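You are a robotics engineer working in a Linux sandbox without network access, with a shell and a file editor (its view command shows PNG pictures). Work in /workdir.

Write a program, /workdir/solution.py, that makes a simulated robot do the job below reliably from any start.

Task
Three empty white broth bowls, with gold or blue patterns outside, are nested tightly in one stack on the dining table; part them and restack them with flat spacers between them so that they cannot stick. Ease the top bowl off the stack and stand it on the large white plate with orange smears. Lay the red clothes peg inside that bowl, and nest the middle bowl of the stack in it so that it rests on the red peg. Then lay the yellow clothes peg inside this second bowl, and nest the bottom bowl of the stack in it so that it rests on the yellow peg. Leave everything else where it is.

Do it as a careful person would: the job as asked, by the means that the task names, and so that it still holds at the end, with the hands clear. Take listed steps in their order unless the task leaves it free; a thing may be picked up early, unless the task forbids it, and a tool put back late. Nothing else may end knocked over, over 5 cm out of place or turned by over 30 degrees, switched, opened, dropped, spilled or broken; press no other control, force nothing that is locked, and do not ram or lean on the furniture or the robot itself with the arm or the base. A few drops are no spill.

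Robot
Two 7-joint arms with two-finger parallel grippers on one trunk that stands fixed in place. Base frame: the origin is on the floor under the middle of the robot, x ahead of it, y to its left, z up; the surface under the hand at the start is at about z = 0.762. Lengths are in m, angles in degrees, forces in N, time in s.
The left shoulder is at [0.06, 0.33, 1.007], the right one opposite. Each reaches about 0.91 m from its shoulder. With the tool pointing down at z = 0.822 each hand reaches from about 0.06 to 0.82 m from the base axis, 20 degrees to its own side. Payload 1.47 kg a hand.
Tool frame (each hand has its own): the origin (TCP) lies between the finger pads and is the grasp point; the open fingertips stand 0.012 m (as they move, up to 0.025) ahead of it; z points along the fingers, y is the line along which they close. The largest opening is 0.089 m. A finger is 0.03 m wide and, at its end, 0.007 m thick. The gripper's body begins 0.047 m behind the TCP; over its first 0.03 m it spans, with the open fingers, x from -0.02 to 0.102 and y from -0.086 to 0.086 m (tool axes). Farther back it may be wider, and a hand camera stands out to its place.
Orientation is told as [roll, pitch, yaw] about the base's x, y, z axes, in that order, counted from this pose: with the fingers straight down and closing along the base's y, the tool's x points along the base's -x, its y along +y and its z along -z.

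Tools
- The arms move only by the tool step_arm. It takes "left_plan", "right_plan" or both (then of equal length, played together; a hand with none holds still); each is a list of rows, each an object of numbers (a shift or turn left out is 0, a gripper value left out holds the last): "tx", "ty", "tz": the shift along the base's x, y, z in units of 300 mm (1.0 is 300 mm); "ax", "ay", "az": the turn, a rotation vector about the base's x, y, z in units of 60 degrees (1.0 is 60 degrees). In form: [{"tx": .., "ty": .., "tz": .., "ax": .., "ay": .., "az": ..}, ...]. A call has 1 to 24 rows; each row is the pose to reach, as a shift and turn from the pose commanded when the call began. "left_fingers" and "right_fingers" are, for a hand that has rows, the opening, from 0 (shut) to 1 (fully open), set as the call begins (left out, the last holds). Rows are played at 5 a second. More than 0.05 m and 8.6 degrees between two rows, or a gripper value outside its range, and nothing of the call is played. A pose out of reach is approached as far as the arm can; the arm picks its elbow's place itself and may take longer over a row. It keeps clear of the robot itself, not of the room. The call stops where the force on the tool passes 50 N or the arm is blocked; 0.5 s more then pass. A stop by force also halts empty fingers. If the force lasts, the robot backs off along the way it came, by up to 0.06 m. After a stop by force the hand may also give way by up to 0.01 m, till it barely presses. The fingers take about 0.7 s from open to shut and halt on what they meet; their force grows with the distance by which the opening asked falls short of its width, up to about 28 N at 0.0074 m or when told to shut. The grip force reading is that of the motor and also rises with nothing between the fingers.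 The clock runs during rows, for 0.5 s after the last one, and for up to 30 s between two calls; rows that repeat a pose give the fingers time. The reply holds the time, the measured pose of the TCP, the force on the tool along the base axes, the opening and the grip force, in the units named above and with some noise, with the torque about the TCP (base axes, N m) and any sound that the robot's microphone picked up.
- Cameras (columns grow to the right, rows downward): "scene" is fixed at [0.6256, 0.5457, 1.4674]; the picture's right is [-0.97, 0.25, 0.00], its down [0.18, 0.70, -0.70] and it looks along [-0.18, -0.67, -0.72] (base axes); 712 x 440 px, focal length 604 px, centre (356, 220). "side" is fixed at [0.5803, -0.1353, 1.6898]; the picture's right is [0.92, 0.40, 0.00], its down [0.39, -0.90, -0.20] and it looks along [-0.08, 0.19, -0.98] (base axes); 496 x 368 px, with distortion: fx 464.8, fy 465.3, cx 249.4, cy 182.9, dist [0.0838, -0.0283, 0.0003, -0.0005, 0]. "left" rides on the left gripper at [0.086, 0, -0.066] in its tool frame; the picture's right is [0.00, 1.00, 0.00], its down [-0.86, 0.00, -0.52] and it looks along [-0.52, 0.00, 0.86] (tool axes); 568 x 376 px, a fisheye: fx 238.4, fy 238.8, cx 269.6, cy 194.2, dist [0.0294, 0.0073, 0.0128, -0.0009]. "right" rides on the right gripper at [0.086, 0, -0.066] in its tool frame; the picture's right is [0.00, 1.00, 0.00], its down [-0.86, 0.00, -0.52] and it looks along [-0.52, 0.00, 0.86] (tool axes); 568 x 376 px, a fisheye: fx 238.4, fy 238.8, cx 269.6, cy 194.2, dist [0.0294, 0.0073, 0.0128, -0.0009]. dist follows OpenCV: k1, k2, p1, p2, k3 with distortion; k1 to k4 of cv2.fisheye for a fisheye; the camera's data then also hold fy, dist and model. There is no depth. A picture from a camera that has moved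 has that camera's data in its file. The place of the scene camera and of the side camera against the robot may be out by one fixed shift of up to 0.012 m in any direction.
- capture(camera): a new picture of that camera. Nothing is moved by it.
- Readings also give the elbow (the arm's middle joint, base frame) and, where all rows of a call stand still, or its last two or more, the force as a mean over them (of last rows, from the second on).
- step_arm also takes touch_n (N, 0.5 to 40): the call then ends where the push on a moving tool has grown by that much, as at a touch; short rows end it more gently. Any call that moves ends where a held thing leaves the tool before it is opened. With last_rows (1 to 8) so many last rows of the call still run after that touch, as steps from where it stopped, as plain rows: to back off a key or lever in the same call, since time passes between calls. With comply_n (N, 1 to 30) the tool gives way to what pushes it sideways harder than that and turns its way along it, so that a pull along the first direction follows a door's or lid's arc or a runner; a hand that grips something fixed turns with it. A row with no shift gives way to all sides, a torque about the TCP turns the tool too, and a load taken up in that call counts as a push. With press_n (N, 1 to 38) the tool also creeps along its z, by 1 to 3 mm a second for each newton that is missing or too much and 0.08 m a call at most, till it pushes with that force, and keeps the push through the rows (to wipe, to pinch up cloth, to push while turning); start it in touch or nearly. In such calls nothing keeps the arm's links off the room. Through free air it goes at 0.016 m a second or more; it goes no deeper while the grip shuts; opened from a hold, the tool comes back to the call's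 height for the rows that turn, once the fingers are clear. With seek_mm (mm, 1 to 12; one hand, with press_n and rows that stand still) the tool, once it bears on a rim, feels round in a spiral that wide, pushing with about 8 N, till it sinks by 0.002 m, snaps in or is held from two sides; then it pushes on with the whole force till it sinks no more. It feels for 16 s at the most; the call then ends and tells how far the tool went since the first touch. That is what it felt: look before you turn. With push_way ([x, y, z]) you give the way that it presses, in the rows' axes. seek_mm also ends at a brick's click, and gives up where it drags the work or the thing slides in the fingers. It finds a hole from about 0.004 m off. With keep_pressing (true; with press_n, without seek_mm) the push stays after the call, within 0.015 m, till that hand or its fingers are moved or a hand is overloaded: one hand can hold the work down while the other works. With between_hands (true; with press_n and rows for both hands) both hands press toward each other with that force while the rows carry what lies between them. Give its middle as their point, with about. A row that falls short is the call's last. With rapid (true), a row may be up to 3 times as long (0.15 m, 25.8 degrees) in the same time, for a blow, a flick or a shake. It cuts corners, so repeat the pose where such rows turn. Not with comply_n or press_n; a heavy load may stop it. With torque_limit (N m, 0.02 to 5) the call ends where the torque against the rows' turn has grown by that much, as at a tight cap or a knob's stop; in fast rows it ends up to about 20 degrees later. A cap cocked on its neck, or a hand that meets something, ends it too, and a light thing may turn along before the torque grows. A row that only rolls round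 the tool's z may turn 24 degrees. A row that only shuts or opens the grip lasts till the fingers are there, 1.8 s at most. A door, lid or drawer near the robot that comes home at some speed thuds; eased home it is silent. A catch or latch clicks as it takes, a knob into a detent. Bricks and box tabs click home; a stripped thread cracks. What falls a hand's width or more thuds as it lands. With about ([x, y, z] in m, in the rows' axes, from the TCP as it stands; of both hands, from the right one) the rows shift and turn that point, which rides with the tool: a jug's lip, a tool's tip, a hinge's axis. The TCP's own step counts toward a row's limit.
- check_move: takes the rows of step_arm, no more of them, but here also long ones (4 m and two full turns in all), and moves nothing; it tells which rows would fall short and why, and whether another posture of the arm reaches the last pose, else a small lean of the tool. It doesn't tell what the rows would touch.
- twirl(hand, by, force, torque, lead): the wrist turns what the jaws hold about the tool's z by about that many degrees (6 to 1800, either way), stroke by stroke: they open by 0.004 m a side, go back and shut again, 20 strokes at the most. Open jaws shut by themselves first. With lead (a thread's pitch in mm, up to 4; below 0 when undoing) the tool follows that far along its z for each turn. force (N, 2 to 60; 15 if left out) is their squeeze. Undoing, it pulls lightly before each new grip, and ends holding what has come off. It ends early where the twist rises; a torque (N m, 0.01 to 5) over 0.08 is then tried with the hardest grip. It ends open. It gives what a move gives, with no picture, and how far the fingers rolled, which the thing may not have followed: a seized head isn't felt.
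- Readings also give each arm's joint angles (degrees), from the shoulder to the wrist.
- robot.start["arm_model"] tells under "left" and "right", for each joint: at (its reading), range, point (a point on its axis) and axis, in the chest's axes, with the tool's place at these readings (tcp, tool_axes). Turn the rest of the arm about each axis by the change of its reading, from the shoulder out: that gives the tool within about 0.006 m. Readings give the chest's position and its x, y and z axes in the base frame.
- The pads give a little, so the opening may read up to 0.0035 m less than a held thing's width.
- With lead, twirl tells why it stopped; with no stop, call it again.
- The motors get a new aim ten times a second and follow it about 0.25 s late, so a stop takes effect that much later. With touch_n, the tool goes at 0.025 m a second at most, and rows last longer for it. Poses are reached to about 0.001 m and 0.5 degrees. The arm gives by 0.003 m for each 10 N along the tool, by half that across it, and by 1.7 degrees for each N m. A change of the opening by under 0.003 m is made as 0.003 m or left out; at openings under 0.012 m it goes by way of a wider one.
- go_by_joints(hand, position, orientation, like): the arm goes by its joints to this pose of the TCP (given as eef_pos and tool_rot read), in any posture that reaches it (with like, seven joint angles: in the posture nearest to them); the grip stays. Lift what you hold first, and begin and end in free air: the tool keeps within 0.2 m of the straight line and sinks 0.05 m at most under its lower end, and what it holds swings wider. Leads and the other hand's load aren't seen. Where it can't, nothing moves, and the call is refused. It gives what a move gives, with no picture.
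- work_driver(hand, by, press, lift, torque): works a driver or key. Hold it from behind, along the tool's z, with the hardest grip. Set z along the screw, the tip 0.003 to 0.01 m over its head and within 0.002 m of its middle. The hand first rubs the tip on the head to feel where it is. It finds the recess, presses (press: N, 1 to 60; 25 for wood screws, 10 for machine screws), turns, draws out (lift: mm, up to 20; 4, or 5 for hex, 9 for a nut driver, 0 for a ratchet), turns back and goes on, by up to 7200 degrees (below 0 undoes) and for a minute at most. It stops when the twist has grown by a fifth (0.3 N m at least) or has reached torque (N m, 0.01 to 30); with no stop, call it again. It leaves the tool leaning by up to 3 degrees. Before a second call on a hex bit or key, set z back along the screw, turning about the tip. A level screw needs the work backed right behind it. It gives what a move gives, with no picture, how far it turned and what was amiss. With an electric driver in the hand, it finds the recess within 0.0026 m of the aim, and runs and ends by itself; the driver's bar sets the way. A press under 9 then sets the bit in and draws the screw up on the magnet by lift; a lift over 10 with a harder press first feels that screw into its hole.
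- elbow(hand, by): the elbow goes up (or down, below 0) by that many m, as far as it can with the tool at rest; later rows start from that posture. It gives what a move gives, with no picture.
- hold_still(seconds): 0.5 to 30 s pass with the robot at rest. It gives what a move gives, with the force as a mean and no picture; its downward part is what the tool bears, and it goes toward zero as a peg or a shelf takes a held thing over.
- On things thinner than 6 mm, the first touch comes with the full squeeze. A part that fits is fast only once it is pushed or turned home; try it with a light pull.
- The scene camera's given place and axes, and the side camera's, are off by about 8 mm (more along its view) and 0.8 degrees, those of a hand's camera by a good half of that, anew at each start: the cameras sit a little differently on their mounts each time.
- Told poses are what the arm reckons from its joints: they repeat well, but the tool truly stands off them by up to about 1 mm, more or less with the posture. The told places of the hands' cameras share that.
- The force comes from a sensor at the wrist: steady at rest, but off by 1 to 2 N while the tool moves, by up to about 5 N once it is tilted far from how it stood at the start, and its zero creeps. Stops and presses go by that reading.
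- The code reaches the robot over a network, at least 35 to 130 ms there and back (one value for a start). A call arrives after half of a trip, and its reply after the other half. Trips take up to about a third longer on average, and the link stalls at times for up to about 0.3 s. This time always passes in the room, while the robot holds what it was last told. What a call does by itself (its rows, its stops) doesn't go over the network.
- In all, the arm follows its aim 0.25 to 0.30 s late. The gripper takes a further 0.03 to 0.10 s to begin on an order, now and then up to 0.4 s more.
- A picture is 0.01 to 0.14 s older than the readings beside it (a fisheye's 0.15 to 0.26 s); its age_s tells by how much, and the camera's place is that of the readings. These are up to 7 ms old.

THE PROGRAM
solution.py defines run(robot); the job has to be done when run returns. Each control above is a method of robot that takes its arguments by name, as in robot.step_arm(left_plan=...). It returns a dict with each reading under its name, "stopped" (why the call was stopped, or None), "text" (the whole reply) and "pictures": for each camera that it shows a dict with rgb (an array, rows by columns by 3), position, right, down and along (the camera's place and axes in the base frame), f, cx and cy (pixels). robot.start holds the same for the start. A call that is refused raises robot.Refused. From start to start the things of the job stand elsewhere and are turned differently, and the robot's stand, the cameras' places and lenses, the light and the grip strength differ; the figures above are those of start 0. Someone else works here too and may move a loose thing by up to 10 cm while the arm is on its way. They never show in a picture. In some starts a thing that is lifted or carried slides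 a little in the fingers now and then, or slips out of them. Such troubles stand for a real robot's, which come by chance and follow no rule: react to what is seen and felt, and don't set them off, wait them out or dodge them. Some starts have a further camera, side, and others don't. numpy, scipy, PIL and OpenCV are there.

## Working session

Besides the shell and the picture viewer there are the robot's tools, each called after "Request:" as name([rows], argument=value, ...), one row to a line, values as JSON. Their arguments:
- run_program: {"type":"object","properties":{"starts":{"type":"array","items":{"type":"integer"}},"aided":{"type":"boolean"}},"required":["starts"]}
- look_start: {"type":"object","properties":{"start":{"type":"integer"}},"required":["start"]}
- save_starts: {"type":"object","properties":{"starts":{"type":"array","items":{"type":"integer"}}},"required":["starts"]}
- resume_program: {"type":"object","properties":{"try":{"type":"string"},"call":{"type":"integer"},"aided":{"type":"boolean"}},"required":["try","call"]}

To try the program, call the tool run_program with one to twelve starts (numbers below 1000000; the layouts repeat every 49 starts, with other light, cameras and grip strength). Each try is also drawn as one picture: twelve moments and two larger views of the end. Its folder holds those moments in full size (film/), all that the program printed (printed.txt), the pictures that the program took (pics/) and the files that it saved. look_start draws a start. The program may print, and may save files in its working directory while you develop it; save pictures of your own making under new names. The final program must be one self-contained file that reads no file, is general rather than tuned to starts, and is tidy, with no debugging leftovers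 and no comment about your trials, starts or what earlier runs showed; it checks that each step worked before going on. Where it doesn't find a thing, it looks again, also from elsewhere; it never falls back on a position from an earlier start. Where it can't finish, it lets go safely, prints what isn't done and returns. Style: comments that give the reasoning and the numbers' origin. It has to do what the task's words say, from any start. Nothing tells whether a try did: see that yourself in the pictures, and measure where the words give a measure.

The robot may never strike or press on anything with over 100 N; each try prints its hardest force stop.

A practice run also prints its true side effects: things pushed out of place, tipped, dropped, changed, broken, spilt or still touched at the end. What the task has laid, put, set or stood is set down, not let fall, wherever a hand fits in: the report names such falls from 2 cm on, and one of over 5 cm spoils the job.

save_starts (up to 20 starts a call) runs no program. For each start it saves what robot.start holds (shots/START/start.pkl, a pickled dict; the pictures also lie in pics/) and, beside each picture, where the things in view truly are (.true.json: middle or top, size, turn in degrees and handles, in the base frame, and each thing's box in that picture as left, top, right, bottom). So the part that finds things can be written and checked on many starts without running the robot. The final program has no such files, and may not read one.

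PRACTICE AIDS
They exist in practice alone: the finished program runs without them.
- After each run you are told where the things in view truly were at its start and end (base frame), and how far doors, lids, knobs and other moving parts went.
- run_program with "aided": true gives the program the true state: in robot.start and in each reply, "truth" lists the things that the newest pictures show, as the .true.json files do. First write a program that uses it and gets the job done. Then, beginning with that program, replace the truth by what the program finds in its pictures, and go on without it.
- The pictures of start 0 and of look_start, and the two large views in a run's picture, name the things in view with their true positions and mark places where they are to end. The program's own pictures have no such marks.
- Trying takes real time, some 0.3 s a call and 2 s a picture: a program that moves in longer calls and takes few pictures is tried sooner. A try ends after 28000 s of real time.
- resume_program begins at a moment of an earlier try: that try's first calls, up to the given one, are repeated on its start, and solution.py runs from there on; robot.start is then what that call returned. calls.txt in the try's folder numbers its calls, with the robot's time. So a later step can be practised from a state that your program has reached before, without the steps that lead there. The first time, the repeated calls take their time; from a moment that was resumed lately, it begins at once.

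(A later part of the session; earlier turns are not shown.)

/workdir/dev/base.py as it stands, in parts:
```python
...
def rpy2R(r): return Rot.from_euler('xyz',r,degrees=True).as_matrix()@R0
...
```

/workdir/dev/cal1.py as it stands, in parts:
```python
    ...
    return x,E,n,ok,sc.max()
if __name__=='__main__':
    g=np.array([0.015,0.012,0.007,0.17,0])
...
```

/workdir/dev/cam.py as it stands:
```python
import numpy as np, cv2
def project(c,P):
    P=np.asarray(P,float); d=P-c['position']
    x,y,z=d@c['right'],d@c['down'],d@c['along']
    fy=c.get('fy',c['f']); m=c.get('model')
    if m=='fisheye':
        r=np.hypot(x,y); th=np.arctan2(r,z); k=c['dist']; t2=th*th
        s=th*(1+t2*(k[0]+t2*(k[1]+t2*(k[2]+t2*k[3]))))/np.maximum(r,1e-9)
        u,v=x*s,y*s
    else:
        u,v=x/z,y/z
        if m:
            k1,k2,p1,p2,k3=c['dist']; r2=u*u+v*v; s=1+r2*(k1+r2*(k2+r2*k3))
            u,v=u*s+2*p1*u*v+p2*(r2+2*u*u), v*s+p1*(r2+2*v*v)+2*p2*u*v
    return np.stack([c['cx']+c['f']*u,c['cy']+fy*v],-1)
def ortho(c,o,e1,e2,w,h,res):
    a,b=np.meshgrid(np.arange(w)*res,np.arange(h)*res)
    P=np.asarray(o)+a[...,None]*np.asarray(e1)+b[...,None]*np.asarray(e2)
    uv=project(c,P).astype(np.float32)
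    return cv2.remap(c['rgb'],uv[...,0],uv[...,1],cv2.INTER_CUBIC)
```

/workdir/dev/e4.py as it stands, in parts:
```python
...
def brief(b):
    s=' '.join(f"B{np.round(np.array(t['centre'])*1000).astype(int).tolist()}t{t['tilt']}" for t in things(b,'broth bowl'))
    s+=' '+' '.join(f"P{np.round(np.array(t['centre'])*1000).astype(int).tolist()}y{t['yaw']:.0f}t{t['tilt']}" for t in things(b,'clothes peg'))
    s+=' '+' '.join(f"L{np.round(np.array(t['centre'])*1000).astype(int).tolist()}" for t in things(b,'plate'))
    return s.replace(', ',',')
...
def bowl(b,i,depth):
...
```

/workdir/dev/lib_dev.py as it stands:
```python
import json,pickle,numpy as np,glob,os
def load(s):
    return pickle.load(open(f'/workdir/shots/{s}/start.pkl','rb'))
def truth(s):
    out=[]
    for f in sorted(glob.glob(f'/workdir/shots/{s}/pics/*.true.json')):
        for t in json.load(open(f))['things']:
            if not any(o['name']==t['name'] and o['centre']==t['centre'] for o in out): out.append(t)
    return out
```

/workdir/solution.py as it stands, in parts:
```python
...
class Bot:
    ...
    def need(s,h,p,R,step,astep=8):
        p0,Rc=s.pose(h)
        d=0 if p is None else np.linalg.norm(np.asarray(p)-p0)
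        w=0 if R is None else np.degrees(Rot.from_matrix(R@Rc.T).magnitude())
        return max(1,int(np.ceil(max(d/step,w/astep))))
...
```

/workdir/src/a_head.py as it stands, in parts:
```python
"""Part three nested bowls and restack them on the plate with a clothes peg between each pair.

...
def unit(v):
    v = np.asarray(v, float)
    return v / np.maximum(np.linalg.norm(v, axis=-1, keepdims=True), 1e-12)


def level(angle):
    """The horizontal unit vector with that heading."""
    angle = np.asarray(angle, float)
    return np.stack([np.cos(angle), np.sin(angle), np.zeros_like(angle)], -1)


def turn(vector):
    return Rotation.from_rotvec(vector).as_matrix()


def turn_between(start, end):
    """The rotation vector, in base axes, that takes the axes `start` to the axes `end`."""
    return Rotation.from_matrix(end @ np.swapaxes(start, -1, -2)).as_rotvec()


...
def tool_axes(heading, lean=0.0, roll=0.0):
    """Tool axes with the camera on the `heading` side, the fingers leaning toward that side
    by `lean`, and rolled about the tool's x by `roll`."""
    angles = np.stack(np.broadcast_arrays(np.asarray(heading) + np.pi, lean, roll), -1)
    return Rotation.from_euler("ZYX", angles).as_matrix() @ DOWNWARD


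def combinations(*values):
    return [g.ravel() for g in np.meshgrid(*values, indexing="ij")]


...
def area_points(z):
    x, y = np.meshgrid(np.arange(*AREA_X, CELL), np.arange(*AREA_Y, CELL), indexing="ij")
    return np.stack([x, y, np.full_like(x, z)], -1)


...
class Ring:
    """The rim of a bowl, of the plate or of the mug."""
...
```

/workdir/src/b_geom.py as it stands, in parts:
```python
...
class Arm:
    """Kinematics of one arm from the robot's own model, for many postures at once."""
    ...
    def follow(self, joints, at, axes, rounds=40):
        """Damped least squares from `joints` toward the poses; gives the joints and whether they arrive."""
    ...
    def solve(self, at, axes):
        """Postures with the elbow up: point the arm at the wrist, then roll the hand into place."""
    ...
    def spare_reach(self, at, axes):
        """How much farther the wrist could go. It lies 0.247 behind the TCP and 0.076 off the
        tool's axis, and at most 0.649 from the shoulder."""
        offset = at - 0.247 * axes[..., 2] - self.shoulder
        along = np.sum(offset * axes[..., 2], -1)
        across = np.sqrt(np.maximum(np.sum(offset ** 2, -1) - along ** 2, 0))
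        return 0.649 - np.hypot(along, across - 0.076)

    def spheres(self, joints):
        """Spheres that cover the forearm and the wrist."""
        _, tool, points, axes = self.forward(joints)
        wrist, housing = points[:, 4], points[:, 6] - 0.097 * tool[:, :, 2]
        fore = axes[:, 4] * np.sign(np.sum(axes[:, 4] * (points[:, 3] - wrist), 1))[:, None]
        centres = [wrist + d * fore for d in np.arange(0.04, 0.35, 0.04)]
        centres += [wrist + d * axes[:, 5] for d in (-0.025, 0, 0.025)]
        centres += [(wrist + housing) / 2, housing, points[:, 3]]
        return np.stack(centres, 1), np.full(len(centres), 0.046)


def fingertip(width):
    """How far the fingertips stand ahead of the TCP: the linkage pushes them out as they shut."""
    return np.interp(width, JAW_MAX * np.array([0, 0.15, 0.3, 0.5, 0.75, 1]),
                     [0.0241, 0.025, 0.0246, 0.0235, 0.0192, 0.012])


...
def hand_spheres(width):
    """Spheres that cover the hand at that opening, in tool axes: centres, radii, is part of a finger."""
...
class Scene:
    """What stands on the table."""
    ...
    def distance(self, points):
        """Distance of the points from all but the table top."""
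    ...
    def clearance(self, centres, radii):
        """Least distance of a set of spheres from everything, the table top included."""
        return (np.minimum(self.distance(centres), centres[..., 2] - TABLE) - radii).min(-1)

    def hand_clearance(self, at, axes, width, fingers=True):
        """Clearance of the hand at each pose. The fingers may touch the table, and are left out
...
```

```bash
cd /workdir; cat > /tmp/v.py <<'E'
import sys,pickle; sys.path.insert(0,'dev')
exec(open('src/a_head.py').read()+open('src/b_geom.py').read())
from cam import *; from base import rpy2R; from lib_dev import load
out=[]
arm=Arm(load(19),'left')
for n in ('0_0.3','180_0.3','90_0.3','90_1.0'):
    o,L=pickle.load(open(f'runs/006_start19/hand_{n}.pkl','rb')); c=o['pictures']['scene']
    im=(255*(c['rgb']/255.)**0.7).astype(np.uint8); ov=np.zeros(im.shape[:2],np.uint8)
    p=np.array(L['left_eef_pos']); R=rpy2R(L['left_tool_rot'])
    C,r,f=hand_spheres(L['left_width']); P=p+C@R.T
    A,ra=arm.spheres(np.radians([L['left_joint angles']])); P=np.vstack([P,A[0]]); r=np.r_[r,ra]
    uv=project(c,P); d=(P-c['position'])@c['along']
    for (u,v),rr,dd in zip(uv,r,d): cv2.circle(ov,(int(u*16),int(v*16)),int(16*c['f']*rr/dd),255,-1,shift=4)
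    cs,_=cv2.findContours(ov,cv2.RETR_LIST,cv2.CHAIN_APPROX_NONE); im=im.copy(); cv2.drawContours(im,cs,-1,(255,0,0),1)
    out.append(im)
cv2.imwrite('/tmp/a.png',np.vstack([np.hstack(out[:2]),np.hstack(out[2:])])[...,::-1])
E
python /tmp/v.py
```

```text
(no output)
```

View /tmp/a.png

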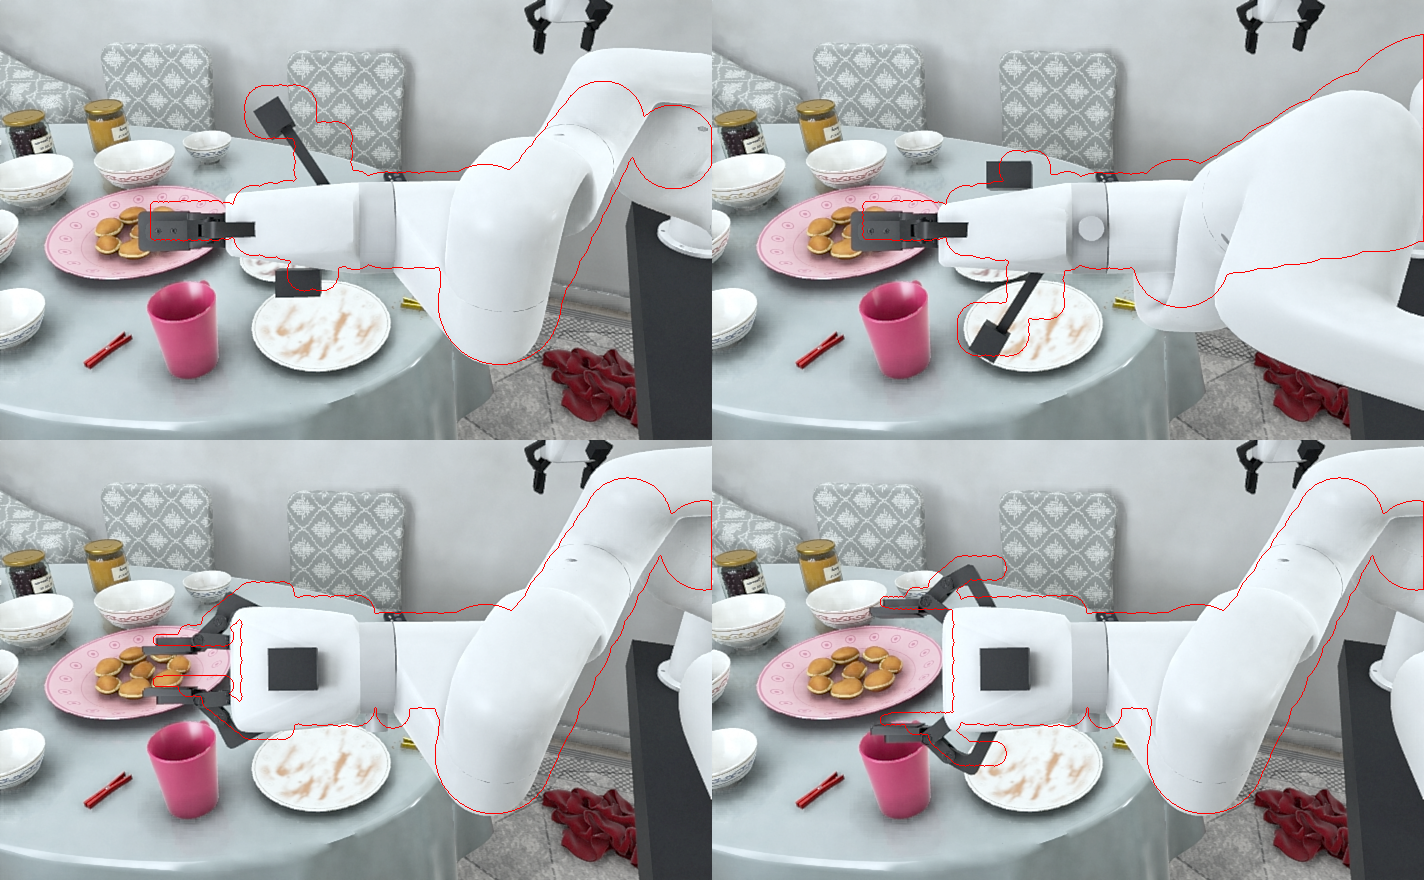

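```bash
cd /workdir; python - <<'E'
s=open('src/b_geom.py').read()
old=s[s.index("        centres = [wrist + d * fore for d"):s.index("        return np.stack(centres, 1), np.full")]
new='''        centres = [wrist + d * fore for d in np.arange(0, 0.35, 0.04)]
        centres += [wrist + d * fore + side * axes[:, 5] for d in (0, 0.04, 0.08) for side in (-0.035, 0.035)]
        centres += [(wrist + housing) / 2, (wrist + housing) / 2 + 0.025 * tool[:, :, 2], housing, points[:, 3]]
'''
open('src/b_geom.py','w').write(s.replace(old,new))
E
cat > src/d_plan.py <<'E'


# ---------------------------------------------------------------- choosing grasps

ROOMY, TIGHT = 0.018, 0.003             # clearance that is ample, and the least that is accepted
HOVER = 0.21                            # height over the table at which the fingertips travel


@dataclass
class Plan:
    """A pose at which a hand takes or leaves something, reached from straight above."""
    hand: str
    at: np.ndarray
    axes: np.ndarray
    width: float
    cost: float
    clearance: float
    joints: np.ndarray                  # the posture at travelling height above it
    pinch: np.ndarray = None            # the middle of what a peg is held by, in base axes

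    @property
    def above(self):
        return np.array([*self.at[:2], TABLE + HOVER + 0.025])


def crowding(clearance):
    """The cost of a clearance: nothing when ample, 1 at 0.013, 9 at the least."""
    return np.where(clearance >= TIGHT, (np.maximum(ROOMY - clearance, 0) / 0.005) ** 2, np.inf)


def cheapest(arms, scene, at, axes, widths, costs, fingers=True, limit=np.inf):
    """The candidate pose, and the hand for it, whose own cost plus that of crowding and of
    joint limits is least. `costs` has the own costs for each hand that may be used.
    Gives its index and its Plan, or None."""
    best = None
    for hand, cost in costs.items():
        arm = arms[hand]
        order = np.argsort(cost, kind="stable")
        order = order[np.isfinite(cost[order]) & (arm.spare_reach(at[order], axes[order]) > 0.003)]
        for first in range(0, len(order), 150):
            batch = order[first:first + 150]
            if cost[batch[0]] >= limit:
                break
            clear = np.full(len(batch), np.inf)
            for rise in (0, 0.012, 0.025, 0.04, 0.06, 0.085):
                for width in np.unique(widths[batch]):
                    part = widths[batch] == width
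                    clear[part] = np.minimum(clear[part], scene.hand_clearance(
                        at[batch[part]] + rise * UP, axes[batch[part]], width, fingers))
                keep = cost[batch] + crowding(clear) < limit
                batch, clear = batch[keep], clear[keep]
            if not len(batch):
                continue
            joints, reached = arm.solve(at[batch], axes[batch])
            clear = np.minimum(clear, scene.clearance(*arm.spheres(joints)))
            spare = np.minimum(joints - arm.low, arm.high - joints).min(1)
            high = np.c_[at[batch, :2], np.full(len(batch), TABLE + HOVER + 0.025)]
            joints, reached_high = arm.follow(joints, high, axes[batch])
            spare = np.minimum(spare, np.minimum(joints - arm.low, arm.high - joints).min(1))
            total = cost[batch] + crowding(clear) + (np.maximum(np.radians(40) - spare, 0) / np.radians(25)) ** 2
            total += (np.maximum(0.02 - arm.spare_reach(at[batch], axes[batch]), 0) / 0.015) ** 2
            total[~(reached & reached_high)] = np.inf
            k = total.argmin()
            if total[k] < limit:
                limit, i = total[k], batch[k]
                best = i, Plan(hand, at[i], axes[i], widths[i], limit, clear[k], joints[k])
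    return best


def pinch_poses(points, heading, lean, floor):
    """Poses at which the pads pinch a peg at `points`, with their lowest corner on the floor.
    Of a leaning pad only a triangle reaches down beside the peg; its centroid is what holds."""
    axes = tool_axes(heading, lean)
    tip = fingertip(PEG_W)
    inset = np.minimum(FINGER_HALF, PEG_H / 3 / np.maximum(np.abs(np.sin(lean)), 1e-6))
    centroid = np.stack([-np.sign(lean) * (FINGER_HALF - inset), 0 * lean, tip - PEG_H / 3 + 0 * lean], -1)
    at = points - np.einsum("nij,nj->ni", axes, centroid)
    at[:, 2] = floor + tip * np.cos(lean) + FINGER_HALF * np.abs(np.sin(lean))
    return at, axes


def peg_grasp(arms, scene, peg, hands=HANDS, limit=np.inf):
    """Choose how to pinch a peg. A far peg needs a leaning hand, and one that lies across the
    reach is taken askew: the flat pads turn it square as they shut."""
    along, skew, lean, flip, slack = combinations(
        np.arange(-0.028, 0.029, 0.007), np.radians(np.arange(-60, 61, 7.5)),
        np.radians(np.arange(-20, 61, 4)), (0, np.pi), (0.011, 0.006))
    heading = peg.heading + skew + flip
    floor = peg.centre[2] - PEG_H / 2
    pinch = peg.centre + along[:, None] * level(peg.heading)
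    at, axes = pinch_poses(pinch, heading, lean, floor)

    # The opening has to let the part of the pad that reaches down pass the peg on both sides.
    slope = np.maximum(np.abs(np.tan(lean)), 1e-6)
    pad = np.minimum(2 * FINGER_HALF / np.cos(lean), PEG_H * (slope + 1 / slope))
    widths = pad * np.abs(np.tan(skew)) + (PEG_W + 2 * slack) / np.cos(skew)
    widths = 0.004 * np.ceil(widths / 0.004 - 0.1) + 0.002

    # Lean beyond about 30 degrees, or less with the peg held at its near end, won't go into a bowl.
    fits = np.degrees(np.abs(lean)) <= 28 + 500 * along * np.cos(flip) * np.sign(lean)
    cost = ((lean / np.radians(35)) ** 2 + (skew / np.radians(30)) ** 2 + (along / 0.018) ** 2
            + 1.5 * (slack < 0.01) + 2.0 * ~fits)
    cost[widths > JAW_MAX] = np.inf

    # Turning square, the peg's ends must not be forced against anything.
    for share in (0.5, 1):
        line = level(peg.heading + share * skew)
        for end in (-PEG_L / 2, PEG_L / 2):
            ends = pinch + (end - along)[:, None] * line
            cost[(skew != 0) & (scene.distance(ends) < PEG_W / 2) & (floor < TABLE + 0.002)] += 4

    found = cheapest(arms, scene, at, axes, widths, {hand: cost for hand in hands}, limit=limit)
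    if found:
        i, plan = found
        plan.pinch = pinch[i]
        plan.dbg = (along[i], np.degrees(skew[i]), np.degrees(lean[i]), flip[i], slack[i], fits[i])
        return plan
    return None
E
cat > dev/offl.py <<'E'
import sys,pickle,time; sys.path.insert(0,'dev')
from lib_dev import load,truth
exec(''.join(open(f'src/{n}.py').read() for n in ('a_head','b_geom','d_plan')))
np.set_printoptions(precision=3,suppress=True,linewidth=200)
def true_scene(s):
    T=truth(s); pl=[t for t in T if t['name']=='plate'][0]; a=np.radians(pl['yaw']+90)
    Q=turn(a*UP); P=np.array([*pl['centre'][:2],0])
    G=area_points(0); L=(G-P)@Q
    mask=(gap(L,[0.125,-0.14,0])<0.076)|(((L[...,0]-0.40)/0.15)**2+((L[...,1]+0.105)/0.2)**2<1)|(gap(L,[0.005,-0.44,0])<0.05)
    sc=Scene(plate=Ring(P+(TABLE+PLATE_H)*UP),mug=Ring(P+Q@[0.1396,0.1212,TABLE+MUG_H]),handle=a+np.radians(-80),low=distance_transform_edt(~mask)*CELL)
    b=[t for t in T if t['name']=='broth bowl'][0]; S=np.array([*b['centre'][:2],0])
    pg=sorted([t for t in T if t['name']=='clothes peg'],key=lambda t:-((np.array(t['centre'])-P)@Q)[0])
    pegs=[Peg(np.array([*t['centre'][:2],TABLE+PEG_H/2]),np.radians(t['yaw']+90)) for t in pg]
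    def bowls(k): return tuple([Ring(S+(TABLE+BOWL_H+NESTED*i)*UP) for i in range(3-k)]+[Ring(P+(TABLE+PLATE_FLOOR+BOWL_H+SPACED*i)*UP) for i in range(k)])
    return sc,pegs,bowls
if __name__=='__main__':
  for s in range(49):
    st=load(s); arms={h:Arm(st,h) for h in HANDS}; sc,pegs,bowls=true_scene(s)
    line=f'{s:2d} '
    for peg,ks in zip(pegs,((0,1),(0,2))):
        for k in ks:
            t=time.time(); p=peg_grasp(arms,replace(sc,bowls=bowls(k)),peg)
            line+='| '+('none'.ljust(40) if p is None else f'{p.hand[0]} c{p.cost:4.1f} cl{p.clearance*1000:3.0f} u{p.dbg[0]*1000*np.cos(p.dbg[3]):3.0f} sk{p.dbg[1]:3.0f} l{p.dbg[2]:3.0f} w{p.width*1000:2.0f} {"" if p.dbg[5] else "S":1s} {time.time()-t:3.1f}s ')
    print(line,flush=True)
E
time python dev/offl.py
```

```text
 0 | l c 2.9 cl 14 u 21 sk-22 l 12 w54   1.2s | l c 2.9 cl 14 u 21 sk-22 l 12 w54   0.8s | l c 0.0 cl 33 u -0 sk  0 l  0 w38   0.2s | r c 0.0 cl 33 u  0 sk  0 l  0 w38   0.2s 
 1 | l c 7.5 cl 15 u-21 sk 38 l 52 w62 S 0.2s | l c 7.5 cl 15 u-21 sk 38 l 52 w62 S 0.2s | l c 0.0 cl 33 u -0 sk  0 l  0 w38   0.2s | r c 0.0 cl 35 u  0 sk  0 l -4 w38   0.2s 
 2 | l c 1.0 cl 18 u  7 sk 15 l 28 w46   0.3s | l c 1.0 cl 18 u  7 sk 15 l 28 w46   0.2s | l c 0.0 cl 33 u -0 sk  0 l  0 w38   0.2s | r c 0.0 cl 35 u  0 sk  0 l -4 w38   0.2s 
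 3 | l c 1.0 cl 16 u 14 sk -7 l  8 w42   0.3s | l c 1.0 cl 16 u 14 sk -7 l  8 w42   0.3s | l c 1.0 cl 15 u 14 sk  0 l -8 w38   0.4s | l c 1.0 cl 15 u 14 sk  0 l -8 w38   0.4s 
 4 | none                                    | none                                    | l c 0.0 cl 33 u -0 sk  0 l  0 w38   0.2s | r c 0.0 cl 35 u  0 sk  0 l -4 w38   0.2s 
 5 | none                                    | none                                    | r c 0.0 cl 18 u -0 sk  0 l  4 w38   0.2s | l c 0.5 cl 18 u  7 sk-15 l-12 w50   0.2s 
 6 | l c 0.8 cl 16 u -7 sk  0 l 24 w38   0.2s | l c 3.2 cl 10 u -7 sk  0 l 16 w38   0.3s | l c 0.0 cl 19 u -0 sk  0 l -4 w38   0.2s | l c 0.0 cl 22 u -0 sk  0 l -4 w38   0.2s 
 7 | l c 2.9 cl 15 u 21 sk 30 l-12 w62   1.2s | l c 2.9 cl 15 u 21 sk 30 l-12 w62   1.0s | r c 0.5 cl 17 u  7 sk-15 l-12 w50   0.3s | l c 0.4 cl 17 u -7 sk -7 l 12 w42   0.2s 
 8 | l c 3.0 cl 18 u -7 sk  7 l 32 w42 S 0.4s | l c 3.0 cl 18 u -7 sk  7 l 32 w42 S 0.5s | l c 0.0 cl 33 u -0 sk  0 l  0 w38   0.2s | r c 0.0 cl 35 u  0 sk  0 l -4 w38   0.3s 
 9 | l c 5.4 cl 14 u  0 sk 30 l 48 w54 S 1.0s | l c 5.7 cl 15 u  7 sk 38 l 44 w62 S 0.9s | l c 0.0 cl 33 u -0 sk  0 l  0 w38   0.2s | r c 0.0 cl 35 u  0 sk  0 l -4 w38   0.2s 
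10 | none                                    | none                                    | l c 0.0 cl 33 u -0 sk  0 l  0 w38   0.2s | r c 0.0 cl 33 u  0 sk  0 l  0 w38   0.2s 
11 | l c 9.1 cl  5 u 21 sk 15 l 24 w46   1.0s | l c 9.1 cl  5 u 21 sk 15 l 24 w46   1.0s | l c 0.0 cl 33 u -0 sk  0 l  0 w38   0.2s | r c 0.0 cl 33 u  0 sk  0 l  0 w38   0.2s 
12 | r c 6.3 cl 18 u  0 sk-45 l 44 w74 S 1.0s | r c 7.6 cl 13 u  0 sk-38 l 52 w62 S 0.9s | l c 0.5 cl 19 u  7 sk-15 l-12 w50   0.2s | l c 0.5 cl 16 u -0 sk-15 l-12 w50   0.2s 
13 | l c 3.5 cl 11 u  0 sk  0 l  4 w30   0.9s | l c 3.5 cl 11 u  0 sk  0 l  4 w30   0.9s | l c 0.0 cl 33 u -0 sk  0 l  0 w38   0.3s | r c 0.0 cl 33 u  0 sk  0 l  0 w38   0.3s 
14 | l c11.8 cl 10 u 28 sk-30 l 44 w46 S 0.7s | l c11.8 cl 10 u 28 sk-30 l 44 w46 S 0.8s | l c 0.1 cl 19 u -0 sk  0 l -8 w38   0.3s | l c 0.0 cl 17 u  0 sk  0 l  4 w38   0.3s 
15 | l c 2.4 cl 15 u  0 sk-38 l 20 w70   0.6s | l c 2.4 cl 15 u  0 sk-38 l 20 w70   0.6s | r c 0.0 cl 26 u  0 sk  0 l  0 w38   0.6s | r c 0.0 cl 37 u  0 sk  0 l  0 w38   0.4s 
16 | none                                    | none                                    | l c 0.0 cl 33 u -0 sk  0 l  0 w38   0.2s | r c 0.0 cl 33 u  0 sk  0 l  0 w38   0.2s 
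17 | l c 5.5 cl 17 u-14 sk 30 l 48 w54 S 0.9s | l c 5.5 cl 17 u-14 sk 30 l 48 w54 S 1.0s | l c 0.0 cl 18 u -0 sk  0 l  0 w38   0.3s | l c 0.0 cl 18 u -0 sk  0 l  0 w38   0.2s 
18 | l c 1.7 cl 16 u 14 sk -7 l 32 w42   0.3s | l c 1.7 cl 16 u 14 sk -7 l 32 w42   0.3s | r c 0.0 cl 29 u -0 sk  0 l  0 w38   0.5s | r c 0.0 cl 37 u -0 sk  0 l  0 w38   0.3s 
19 | l c16.6 cl  6 u-14 sk 45 l 60 w62 S 0.2s | l c16.6 cl  6 u-14 sk 45 l 60 w62 S 0.2s | l c 0.0 cl 33 u -0 sk  0 l  0 w38   0.2s | r c 0.0 cl 33 u  0 sk  0 l  0 w38   0.2s 
20 | none                                    | none                                    | l c 0.0 cl 18 u  0 sk  0 l  0 w38   0.2s | r c 0.1 cl 21 u  0 sk  0 l  8 w38   0.2s 
21 | l c 6.2 cl 11 u 28 sk  0 l 24 w30   1.0s | l c 6.2 cl 11 u 28 sk  0 l 24 w30   0.9s | l c 0.0 cl 33 u -0 sk  0 l  0 w38   0.2s | r c 0.0 cl 35 u  0 sk  0 l -4 w38   0.2s 
22 | l c 2.5 cl 25 u 21 sk  0 l 36 w38   0.3s | l c12.4 cl 11 u 28 sk-45 l 56 w58 S 0.8s | l c 0.0 cl 32 u -0 sk  0 l  0 w38   0.3s | r c 0.0 cl 33 u  0 sk  0 l  0 w38   0.4s 
23 | l c 7.1 cl 11 u  0 sk -7 l 56 w42 S 0.2s | l c 7.1 cl 11 u  0 sk -7 l 56 w42 S 0.2s | r c 0.0 cl 22 u  0 sk  0 l  0 w38   0.3s | r c 0.0 cl 29 u  0 sk  0 l  0 w38   0.3s 
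24 | l c 5.8 cl 23 u -7 sk 30 l 52 w54 S 0.3s | l c 5.8 cl 23 u -7 sk 30 l 52 w54 S 0.3s | l c 0.0 cl 33 u -0 sk  0 l  0 w38   0.2s | r c 0.0 cl 35 u  0 sk  0 l -4 w38   0.2s 
25 | none                                    | none                                    | l c 0.2 cl 17 u  0 sk  7 l -8 w42   0.2s | l c 0.1 cl 18 u  0 sk  7 l -8 w42   0.2s 
26 | l c17.4 cl  3 u-21 sk-30 l 60 w46 S 1.0s | l c17.4 cl  3 u-21 sk-30 l 60 w46 S 1.0s | l c 0.0 cl 33 u -0 sk  0 l  0 w38   0.2s | r c 0.0 cl 33 u  0 sk  0 l  0 w38   0.2s 
27 | none                                    | none                                    | l c 0.1 cl 18 u  0 sk  0 l -8 w38   0.2s | l c 0.0 cl 17 u -0 sk  0 l  4 w38   0.2s 
28 | l c 1.7 cl 17 u  0 sk 30 l 28 w58   0.3s | l c 1.7 cl 17 u  0 sk 30 l 28 w58   0.2s | r c 2.9 cl 12 u-21 sk  0 l 12 w38   1.3s | r c 3.9 cl 12 u-28 sk -7 l 12 w42   1.7s 
29 | l c 7.5 cl 16 u-28 sk  0 l 60 w38 S 0.3s | l c 7.5 cl 16 u-28 sk  0 l 60 w38 S 0.3s | l c 0.0 cl 33 u -0 sk  0 l  0 w38   0.2s | r c 0.0 cl 33 u  0 sk  0 l  0 w38   0.2s 
30 | none                                    | none                                    | l c 0.0 cl 33 u -0 sk  0 l  0 w38   0.2s | r c 0.0 cl 35 u  0 sk  0 l -4 w38   0.2s 
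31 | l c 4.3 cl 14 u 28 sk-15 l 28 w46   0.8s | l c 4.3 cl 14 u 28 sk-15 l 28 w46   0.8s | l c 0.0 cl 33 u -0 sk  0 l  0 w38   0.2s | r c 0.0 cl 33 u  0 sk  0 l  0 w38   0.3s 
32 | none                                    | none                                    | l c 0.0 cl 33 u -0 sk  0 l  0 w38   0.2s | r c 0.0 cl 35 u  0 sk  0 l -4 w38   0.2s 
33 | l c 4.2 cl 11 u-14 sk  0 l 16 w30   1.3s | l c 5.3 cl 12 u-28 sk -7 l 12 w34   1.2s | l c 0.0 cl 33 u -0 sk  0 l  0 w38   0.2s | r c 0.0 cl 33 u  0 sk  0 l  0 w38   0.2s 
34 | l c 0.9 cl 19 u -0 sk-15 l 28 w46   0.3s | l c 2.6 cl 12 u -0 sk-30 l 20 w62   0.4s | l c 0.0 cl 21 u -0 sk  0 l  0 w38   0.2s | l c 0.0 cl 21 u  0 sk  0 l  0 w38   0.2s 
35 | l c13.0 cl 10 u-28 sk 38 l 56 w50 S 0.2s | l c13.0 cl 10 u-28 sk 38 l 56 w50 S 0.2s | l c 0.0 cl 27 u -0 sk  0 l  0 w38   0.2s | l c 0.0 cl 28 u -0 sk  0 l  0 w38   0.2s 
36 | l c 0.5 cl 17 u  0 sk -7 l 20 w42   0.3s | l c 0.5 cl 17 u  0 sk -7 l 20 w42   0.2s | l c 0.0 cl 33 u -0 sk  0 l  0 w38   0.2s | r c 0.0 cl 33 u  0 sk  0 l  0 w38   0.2s 
37 | r c 5.1 cl 17 u-21 sk -7 l 44 w42 S 2.8s | r c 5.1 cl 17 u-21 sk -7 l 44 w42 S 2.4s | l c 0.0 cl 33 u -0 sk  0 l  0 w38   0.2s | r c 0.0 cl 33 u  0 sk  0 l  0 w38   0.2s 
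38 | none                                    | none                                    | l c 0.0 cl 33 u -0 sk  0 l  0 w38   0.2s | r c 0.0 cl 33 u  0 sk  0 l  0 w38   0.3s 
39 | none                                    | none                                    | l c 0.0 cl 33 u -0 sk  0 l  0 w38   0.2s | r c 0.0 cl 33 u  0 sk  0 l  0 w38   0.2s 
40 | l c 5.1 cl 15 u  0 sk-15 l 52 w46 S 0.2s | l c 5.1 cl 15 u  0 sk-15 l 52 w46 S 0.1s | r c 0.1 cl 20 u -0 sk  0 l -8 w38   0.5s | r c 0.0 cl 20 u -0 sk  0 l -4 w38   0.3s 
41 | l c 0.2 cl 18 u -0 sk  7 l-12 w42   0.1s | l c 0.2 cl 18 u -0 sk  7 l-12 w42   0.1s | l c 1.5 cl 16 u 14 sk 22 l-16 w54   0.6s | l c 1.4 cl 16 u 14 sk 22 l-12 w54   0.5s 
42 | l c 0.8 cl 16 u -7 sk  0 l 24 w38   0.2s | l c 3.2 cl 10 u -7 sk  0 l 16 w38   0.3s | l c 4.8 cl 13 u 28 sk  0 l -8 w30   1.8s | l c 4.8 cl 13 u 28 sk  0 l -8 w30   1.8s 
43 | none                                    | none                                    | l c 1.5 cl 18 u  0 sk-30 l 24 w58   0.5s | l c 1.5 cl 18 u  0 sk-30 l 24 w58   0.5s 
44 | l c 6.2 cl 13 u -7 sk-30 l 44 w54 S 0.3s | l c 6.2 cl 13 u -7 sk-30 l 44 w54 S 0.3s | l c 0.0 cl 33 u -0 sk  0 l  0 w38   0.2s | r c 0.0 cl 33 u  0 sk  0 l  0 w38   0.2s 
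45 | l c 1.2 cl 17 u 14 sk  0 l 24 w38   0.3s | l c 1.8 cl 14 u 14 sk -7 l 20 w42   0.3s | l c 0.1 cl 19 u  0 sk  7 l -8 w42   0.2s | l c 0.1 cl 17 u  0 sk  0 l -8 w38   0.2s 
46 | none                                    | none                                    | r c 0.8 cl 17 u-14 sk  0 l 12 w38   0.5s | l c 1.0 cl 15 u-14 sk -7 l  8 w42   0.5s 
47 | l c 0.9 cl 16 u-14 sk  0 l  8 w38   0.3s | l c 0.9 cl 16 u-14 sk  0 l  8 w38   0.3s | r c 0.0 cl 33 u -0 sk  0 l  0 w38   0.3s | r c 0.0 cl 33 u  0 sk  0 l  0 w38   0.3s 
48 | l c 4.5 cl 10 u-21 sk 22 l 12 w54   0.9s | l c 4.8 cl 10 u-21 sk 22 l  8 w54   1.0s | l c 0.0 cl 33 u -0 sk  0 l  0 w38   0.3s | r c 0.0 cl 35 u  0 sk  0 l -4 w38   0.3s 
real	1m25.268s
user	1m23.997s
sys	0m0.545s
```

```bash
cd /workdir; cat > /tmp/v.py <<'E'
import sys; sys.path.insert(0,'dev')
from offl import *
ims=[]
for s in (4,5,10,16,20,25,27,30,32,38,39,43,46,19,26,35,14,11,29,1):
    sc,pegs,bowls=true_scene(s); im=np.full((330,340,3),255,np.uint8); P=sc.plate.centre
    f=lambda p:(int(170-(p[1]-P[1]-0.08)*700),int(240-(p[0]-P[0])*700))
    def circ(p,r,c): cv2.circle(im,f(p),int(r*700),c,1,cv2.LINE_AA)
    circ(P,0.1,(0,0,0)); circ(P,0.08,(150,150,150)); circ(sc.mug.centre,0.042,(200,0,200)); cv2.line(im,f(sc.mug.centre),f(sc.mug.centre+0.081*level(sc.handle)),(200,0,200),6); circ(P+[0.125,-0.14,0],0.075,(0,0,0))
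    g=pegs[0]; cv2.line(im,f(g.centre-0.03*level(g.heading)),f(g.centre+0.03*level(g.heading)),(0,0,255),9)
    D=[]
    for sh in ([0.06,0.33,0],[0.06,-0.33,0]):
        d=unit((np.array(sh)-g.centre)*[1,1,0]); cv2.line(im,f(g.centre),f(g.centre+0.35*d),(0,160,0),1,cv2.LINE_AA); D.append(gap(sh,g.centre))
    cv2.putText(im,f'{s} L{D[0]:.3f} R{D[1]:.3f}',(5,18),0,0.55,(0,0,0),1,cv2.LINE_AA); cv2.rectangle(im,(0,0),(339,329),(0,0,0)); ims.append(im)
cv2.imwrite('/tmp/a.png',np.vstack([np.hstack(ims[i:i+5]) for i in range(0,20,5)]))
E
python /tmp/v.py
```

```text
(no output)
```

View /tmp/a.png

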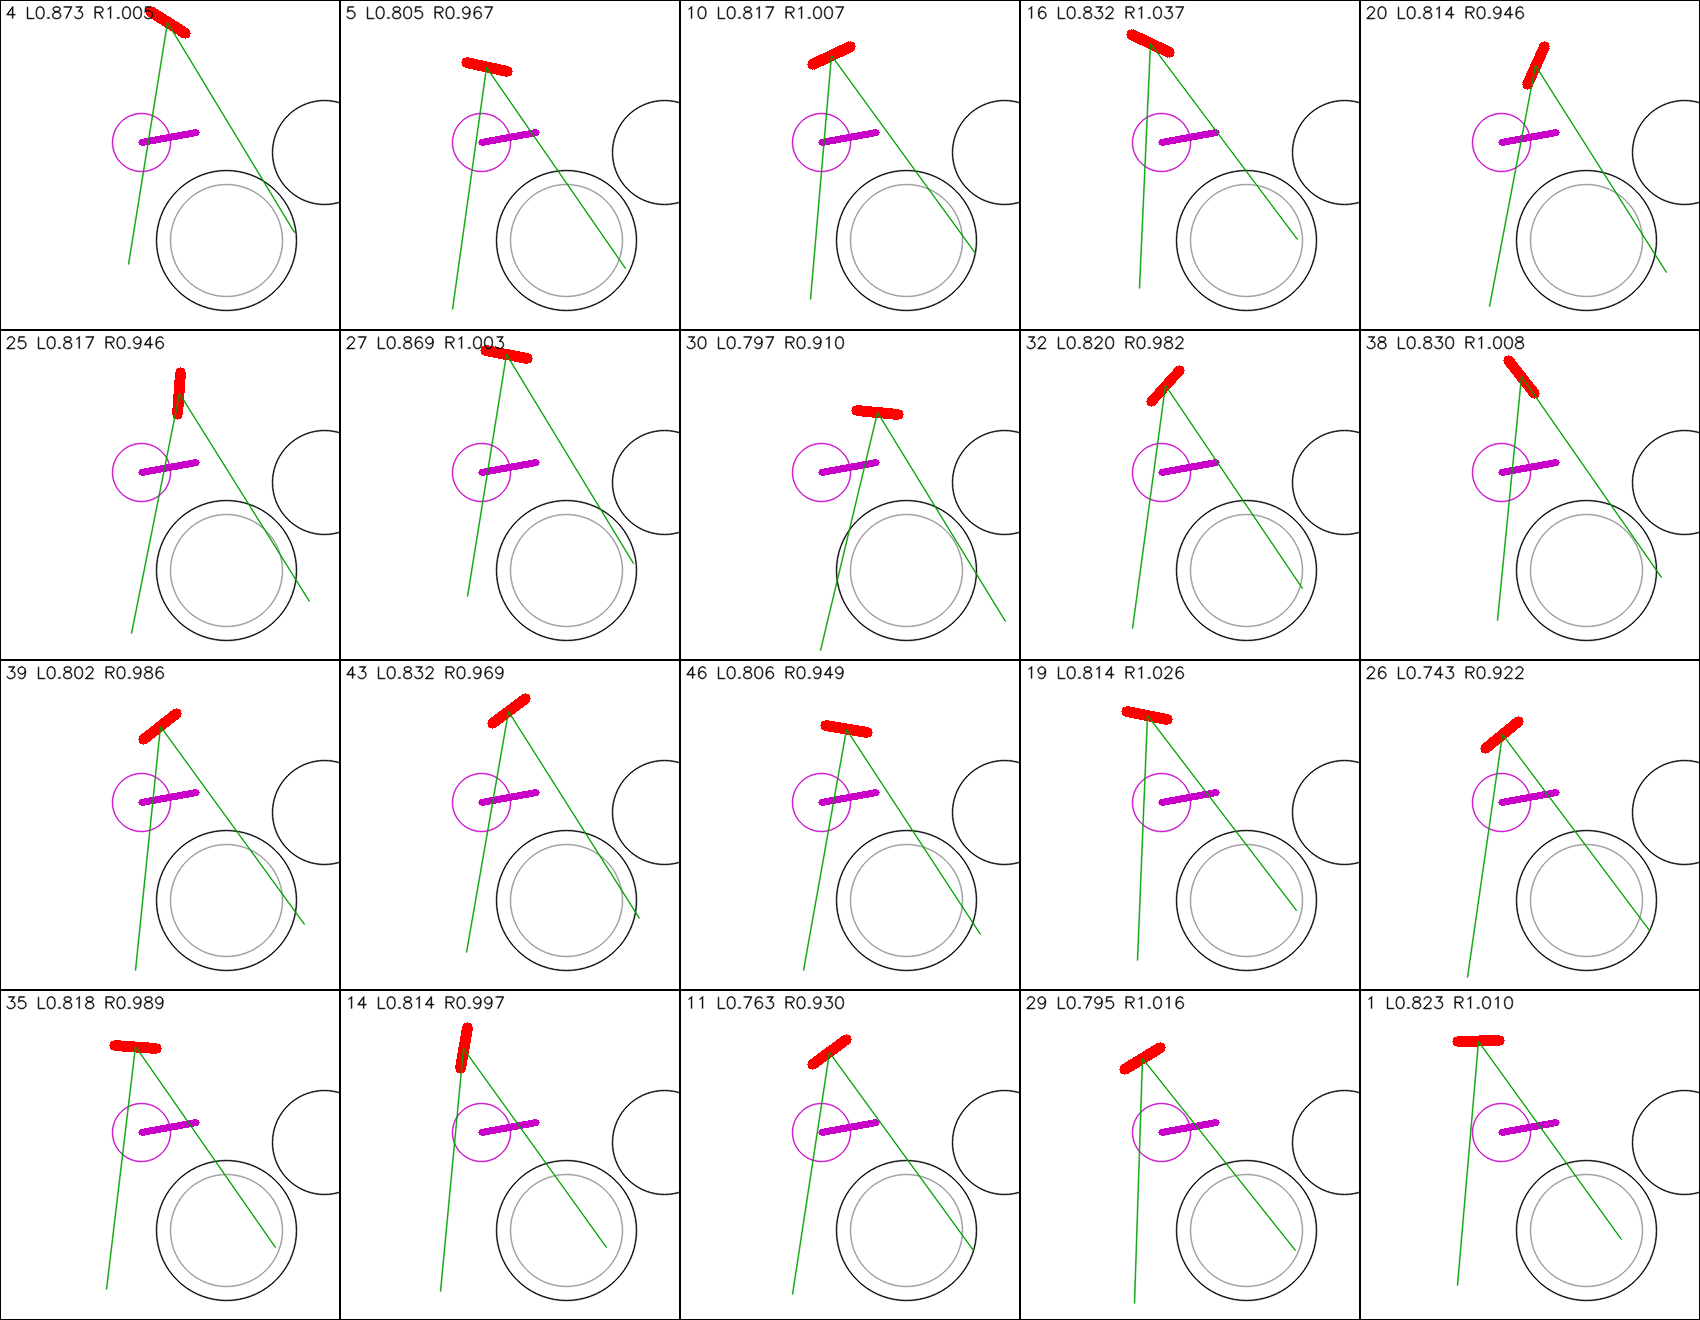

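```bash
cd /workdir; cat > src/e_drive.py <<'E'


# ---------------------------------------------------------------- moving

class Driver:
    """The robot's controls in metres and rotation matrices, with its latest readings."""

    def __init__(self, robot):
        self.robot, self.now = robot, robot.start
        self.arms = {hand: Arm(robot.start, hand) for hand in HANDS}

    def pose(self, hand):
        rotation = Rotation.from_euler("xyz", self.now[hand + "_tool_rot"], degrees=True)
        return Pose(np.array(self.now[hand + "_eef_pos"], float), rotation.as_matrix() @ DOWNWARD)

    def joints(self, hand):
        return np.radians(self.now[hand + "_joint angles"])

    def width(self, hand):
        return self.now[hand + "_width"]

    def force(self, hand):
        return np.array(self.now[hand + "_wrist_force"], float)

    def rows(self, hand, poses):
        start = self.pose(hand)
        return [dict(zip(("tx", "ty", "tz", "ax", "ay", "az"), map(float, np.r_[
            (at - start.at) / 0.3, turn_between(start.axes, axes) / np.radians(60)]))) for at, axes in poses]

    def play(self, hand, poses, **options):
        """Go through the poses, 24 to a call. Gives the reason if the arm was stopped."""
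        for first in range(0, len(poses), 24):
            self.now = self.robot.step_arm(**{hand + "_plan": self.rows(hand, poses[first:first + 24])}, **options)
            if self.now["stopped"]:
                break
        return self.now["stopped"]

    def glide(self, hand, at, axes=None, step=0.03, **options):
        """Go straight to a pose in rows of at most `step`."""
        start = self.pose(hand)
        return self.play(hand, between(start, Pose(at, start.axes if axes is None else axes), step), **options)

    def shift(self, hand, by, step=0.03, **options):
        return self.glide(hand, self.pose(hand).at + by, step=step, **options)

    def jaws(self, hand, width):
        """Set the opening; four still rows give the fingers the time that they need."""
        self.play(hand, [self.pose(hand)] * 4, **{hand + "_fingers": float(np.clip(width / JAW_MAX, 0, 1))})

    def rest(self, seconds=0.5):
        self.now = self.robot.hold_still(seconds=seconds)

    def jump(self, hand, at, axes, joints):
        """Go by the joints to a pose in free air, in the posture that was planned for it."""
        angles = Rotation.from_matrix(axes @ DOWNWARD).as_euler("xyz", degrees=True)
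        self.now = self.robot.go_by_joints(hand=hand, position=at.tolist(), orientation=angles.tolist(),
                                           like=np.degrees(joints).tolist())


def between(start, end, step):
    """Evenly spaced poses after `start` up to `end`; a row may turn by 8.6 degrees at most."""
    rotation = turn_between(start.axes, end.axes)
    count = max(np.linalg.norm(end.at - start.at) / step, np.linalg.norm(rotation) / np.radians(7), 1)
    return [Pose(start.at + share * (end.at - start.at), turn(share * rotation) @ start.axes)
            for share in np.linspace(0, 1, int(np.ceil(count)) + 1)[1:]]
E
cat > dev/build.py <<'E'
import sys,glob
parts=sorted(glob.glob('/workdir/src/[a-z]_*.py'))
s=''.join(open(p).read() for p in parts)
for t in sys.argv[1:]: s+='\n\n'+open(f'/workdir/dev/{t}.py').read()
open('/workdir/solution.py','w').write(s)
compile(s,'solution.py','exec'); print(len(s.splitlines()),'lines')
E
cat > dev/aid.py <<'E'
def LOG(*x):
    with open('log.txt','a') as f: f.write(' '.join(map(str,x))+'\n')
def things(d,name):
    return [t for t in d.now['truth'] if t['name']==name]
def mm(v): return '['+','.join(str(int(round(1000*x))) for x in v)+']'
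def brief(d):
    if 'truth' not in d.now: return ''
    s=' '.join(f"B{mm(t['centre'])}t{t['tilt']}" for t in things(d,'broth bowl'))
    s+=' '+' '.join(f"P{mm(t['centre'])}h{(t['yaw']+90)%180:.0f}t{t['tilt']}" for t in things(d,'clothes peg'))
    s+=' '+' '.join(f"L{mm(t['centre'])}" for t in things(d,'plate'))+' '+' '.join(f"M{mm(t['centre'])}y{t['yaw']:.0f}" for t in things(d,'mug'))
    return s
def show(d,h,tag=''):
    L=d.now
    snd=[l[:150] for l in L['text'].split('\n') if l.strip() and not any(k in l for k in ('t: ','left_','right_','chest','joints allow','stopped in'))]
    LOG(f"{tag:8s} {L['t']:.0f} {h[0]} p={mm(L[h+'_eef_pos'])} F={L[h+'_wrist_force']} w={L[h+'_width']} q={np.round(L[h+'_joint angles']).astype(int).tolist()} {(L['stopped'] or '')[:90]} {snd or ''} | {brief(d)}".replace(', ',','))
def true_scene(d):
    pl=things(d,'plate')[0]; a=np.radians(pl['yaw']+90)
    Q=turn(a*UP); P=np.array([*pl['centre'][:2],0])
    G=area_points(0); L=(G-P)@Q
    mask=(gap(L,[0.125,-0.14,0])<0.076)|(((L[...,0]-0.40)/0.15)**2+((L[...,1]+0.105)/0.2)**2<1)|(gap(L,[0.005,-0.44,0])<0.05)
    sc=Scene(plate=Ring(P+(TABLE+PLATE_H)*UP),mug=Ring(P+Q@[0.1396,0.1212,TABLE+MUG_H]),handle=a+np.radians(-80),low=distance_transform_edt(~mask)*CELL,
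             bowls=tuple(Ring(np.array(t['centre'])+0.0365*UP) for t in things(d,'broth bowl')))
    pg=sorted(things(d,'clothes peg'),key=lambda t:-((np.array(t['centre'])-P)@Q)[0])
    return sc,[Peg(np.array([*t['centre'][:2],TABLE+PEG_H/2]),np.radians(t['yaw']+90)) for t in pg]
E
cat > dev/x1.py <<'E'
def run(robot):
    d=Driver(robot); h='left'
    for hh,y in (('right',-0.36),('left',0.36)):
        at=np.array([0.45,y,1.03]); ax=tool_axes(0.0,0.0,0.0); q,ok=d.arms[hh].solve(at[None],ax[None]); d.jump(hh,at,ax,q[0]); show(d,hh,'home'); LOG(np.degrees(q[0]).round())
    sc,pegs=true_scene(d); peg=pegs[0]
    # drag test
    along,head,lean,spin=combinations((-0.022,0,0.022),np.radians(np.arange(-80,81,5)),np.radians(np.arange(0,61,4)),np.radians(np.arange(-180,180,15)))
    axes=tool_axes(head,lean)@turn(np.outer(spin,UP))
    cor=np.array([[sx*0.015,sy*0.0075,0.0241] for sx in(-1,1) for sy in (-1,1)])
    W=np.einsum('nij,kj->nki',axes,cor); wt=np.exp(-(W[...,2]-W[...,2].min(1,keepdims=True))/0.0007); low=(W*wt[...,None]).sum(1)/wt.sum(1)[:,None]
    at=peg.centre+PEG_H/2*UP+along[:,None]*level(peg.heading)-low
    cost=(lean/0.6)**2+(along/0.03)**2
    i,p=cheapest(d.arms,sc,at,axes,np.zeros(len(at)),{h:cost})
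    LOG('plan',along[i],np.degrees([head[i],lean[i],spin[i]]),p.cost,p.clearance,np.degrees(p.joints).round())
    d.jump(h,p.above,p.axes,p.joints); show(d,h,'above'); d.jaws(h,0)
    d.glide(h,p.at+0.012*UP,p.axes,step=0.02); show(d,h,'down')
    d.glide(h,p.at-0.004*UP,p.axes,step=0.002,touch_n=2); show(d,h,'touch')
    way=unit((sc.mug.centre+[0.04,-0.15,0]-peg.centre)*[1,1,0]); way=unit(np.array([-0.25,-1,0]))
    for k in range(4):
        d.shift(h,way*0.02,step=0.005,press_n=3,push_way=[0,0,-1]); show(d,h,'drag')
    d.shift(h,0.15*UP); show(d,h,'up')
E
python dev/build.py aid x1
```

```text
546 lines
```

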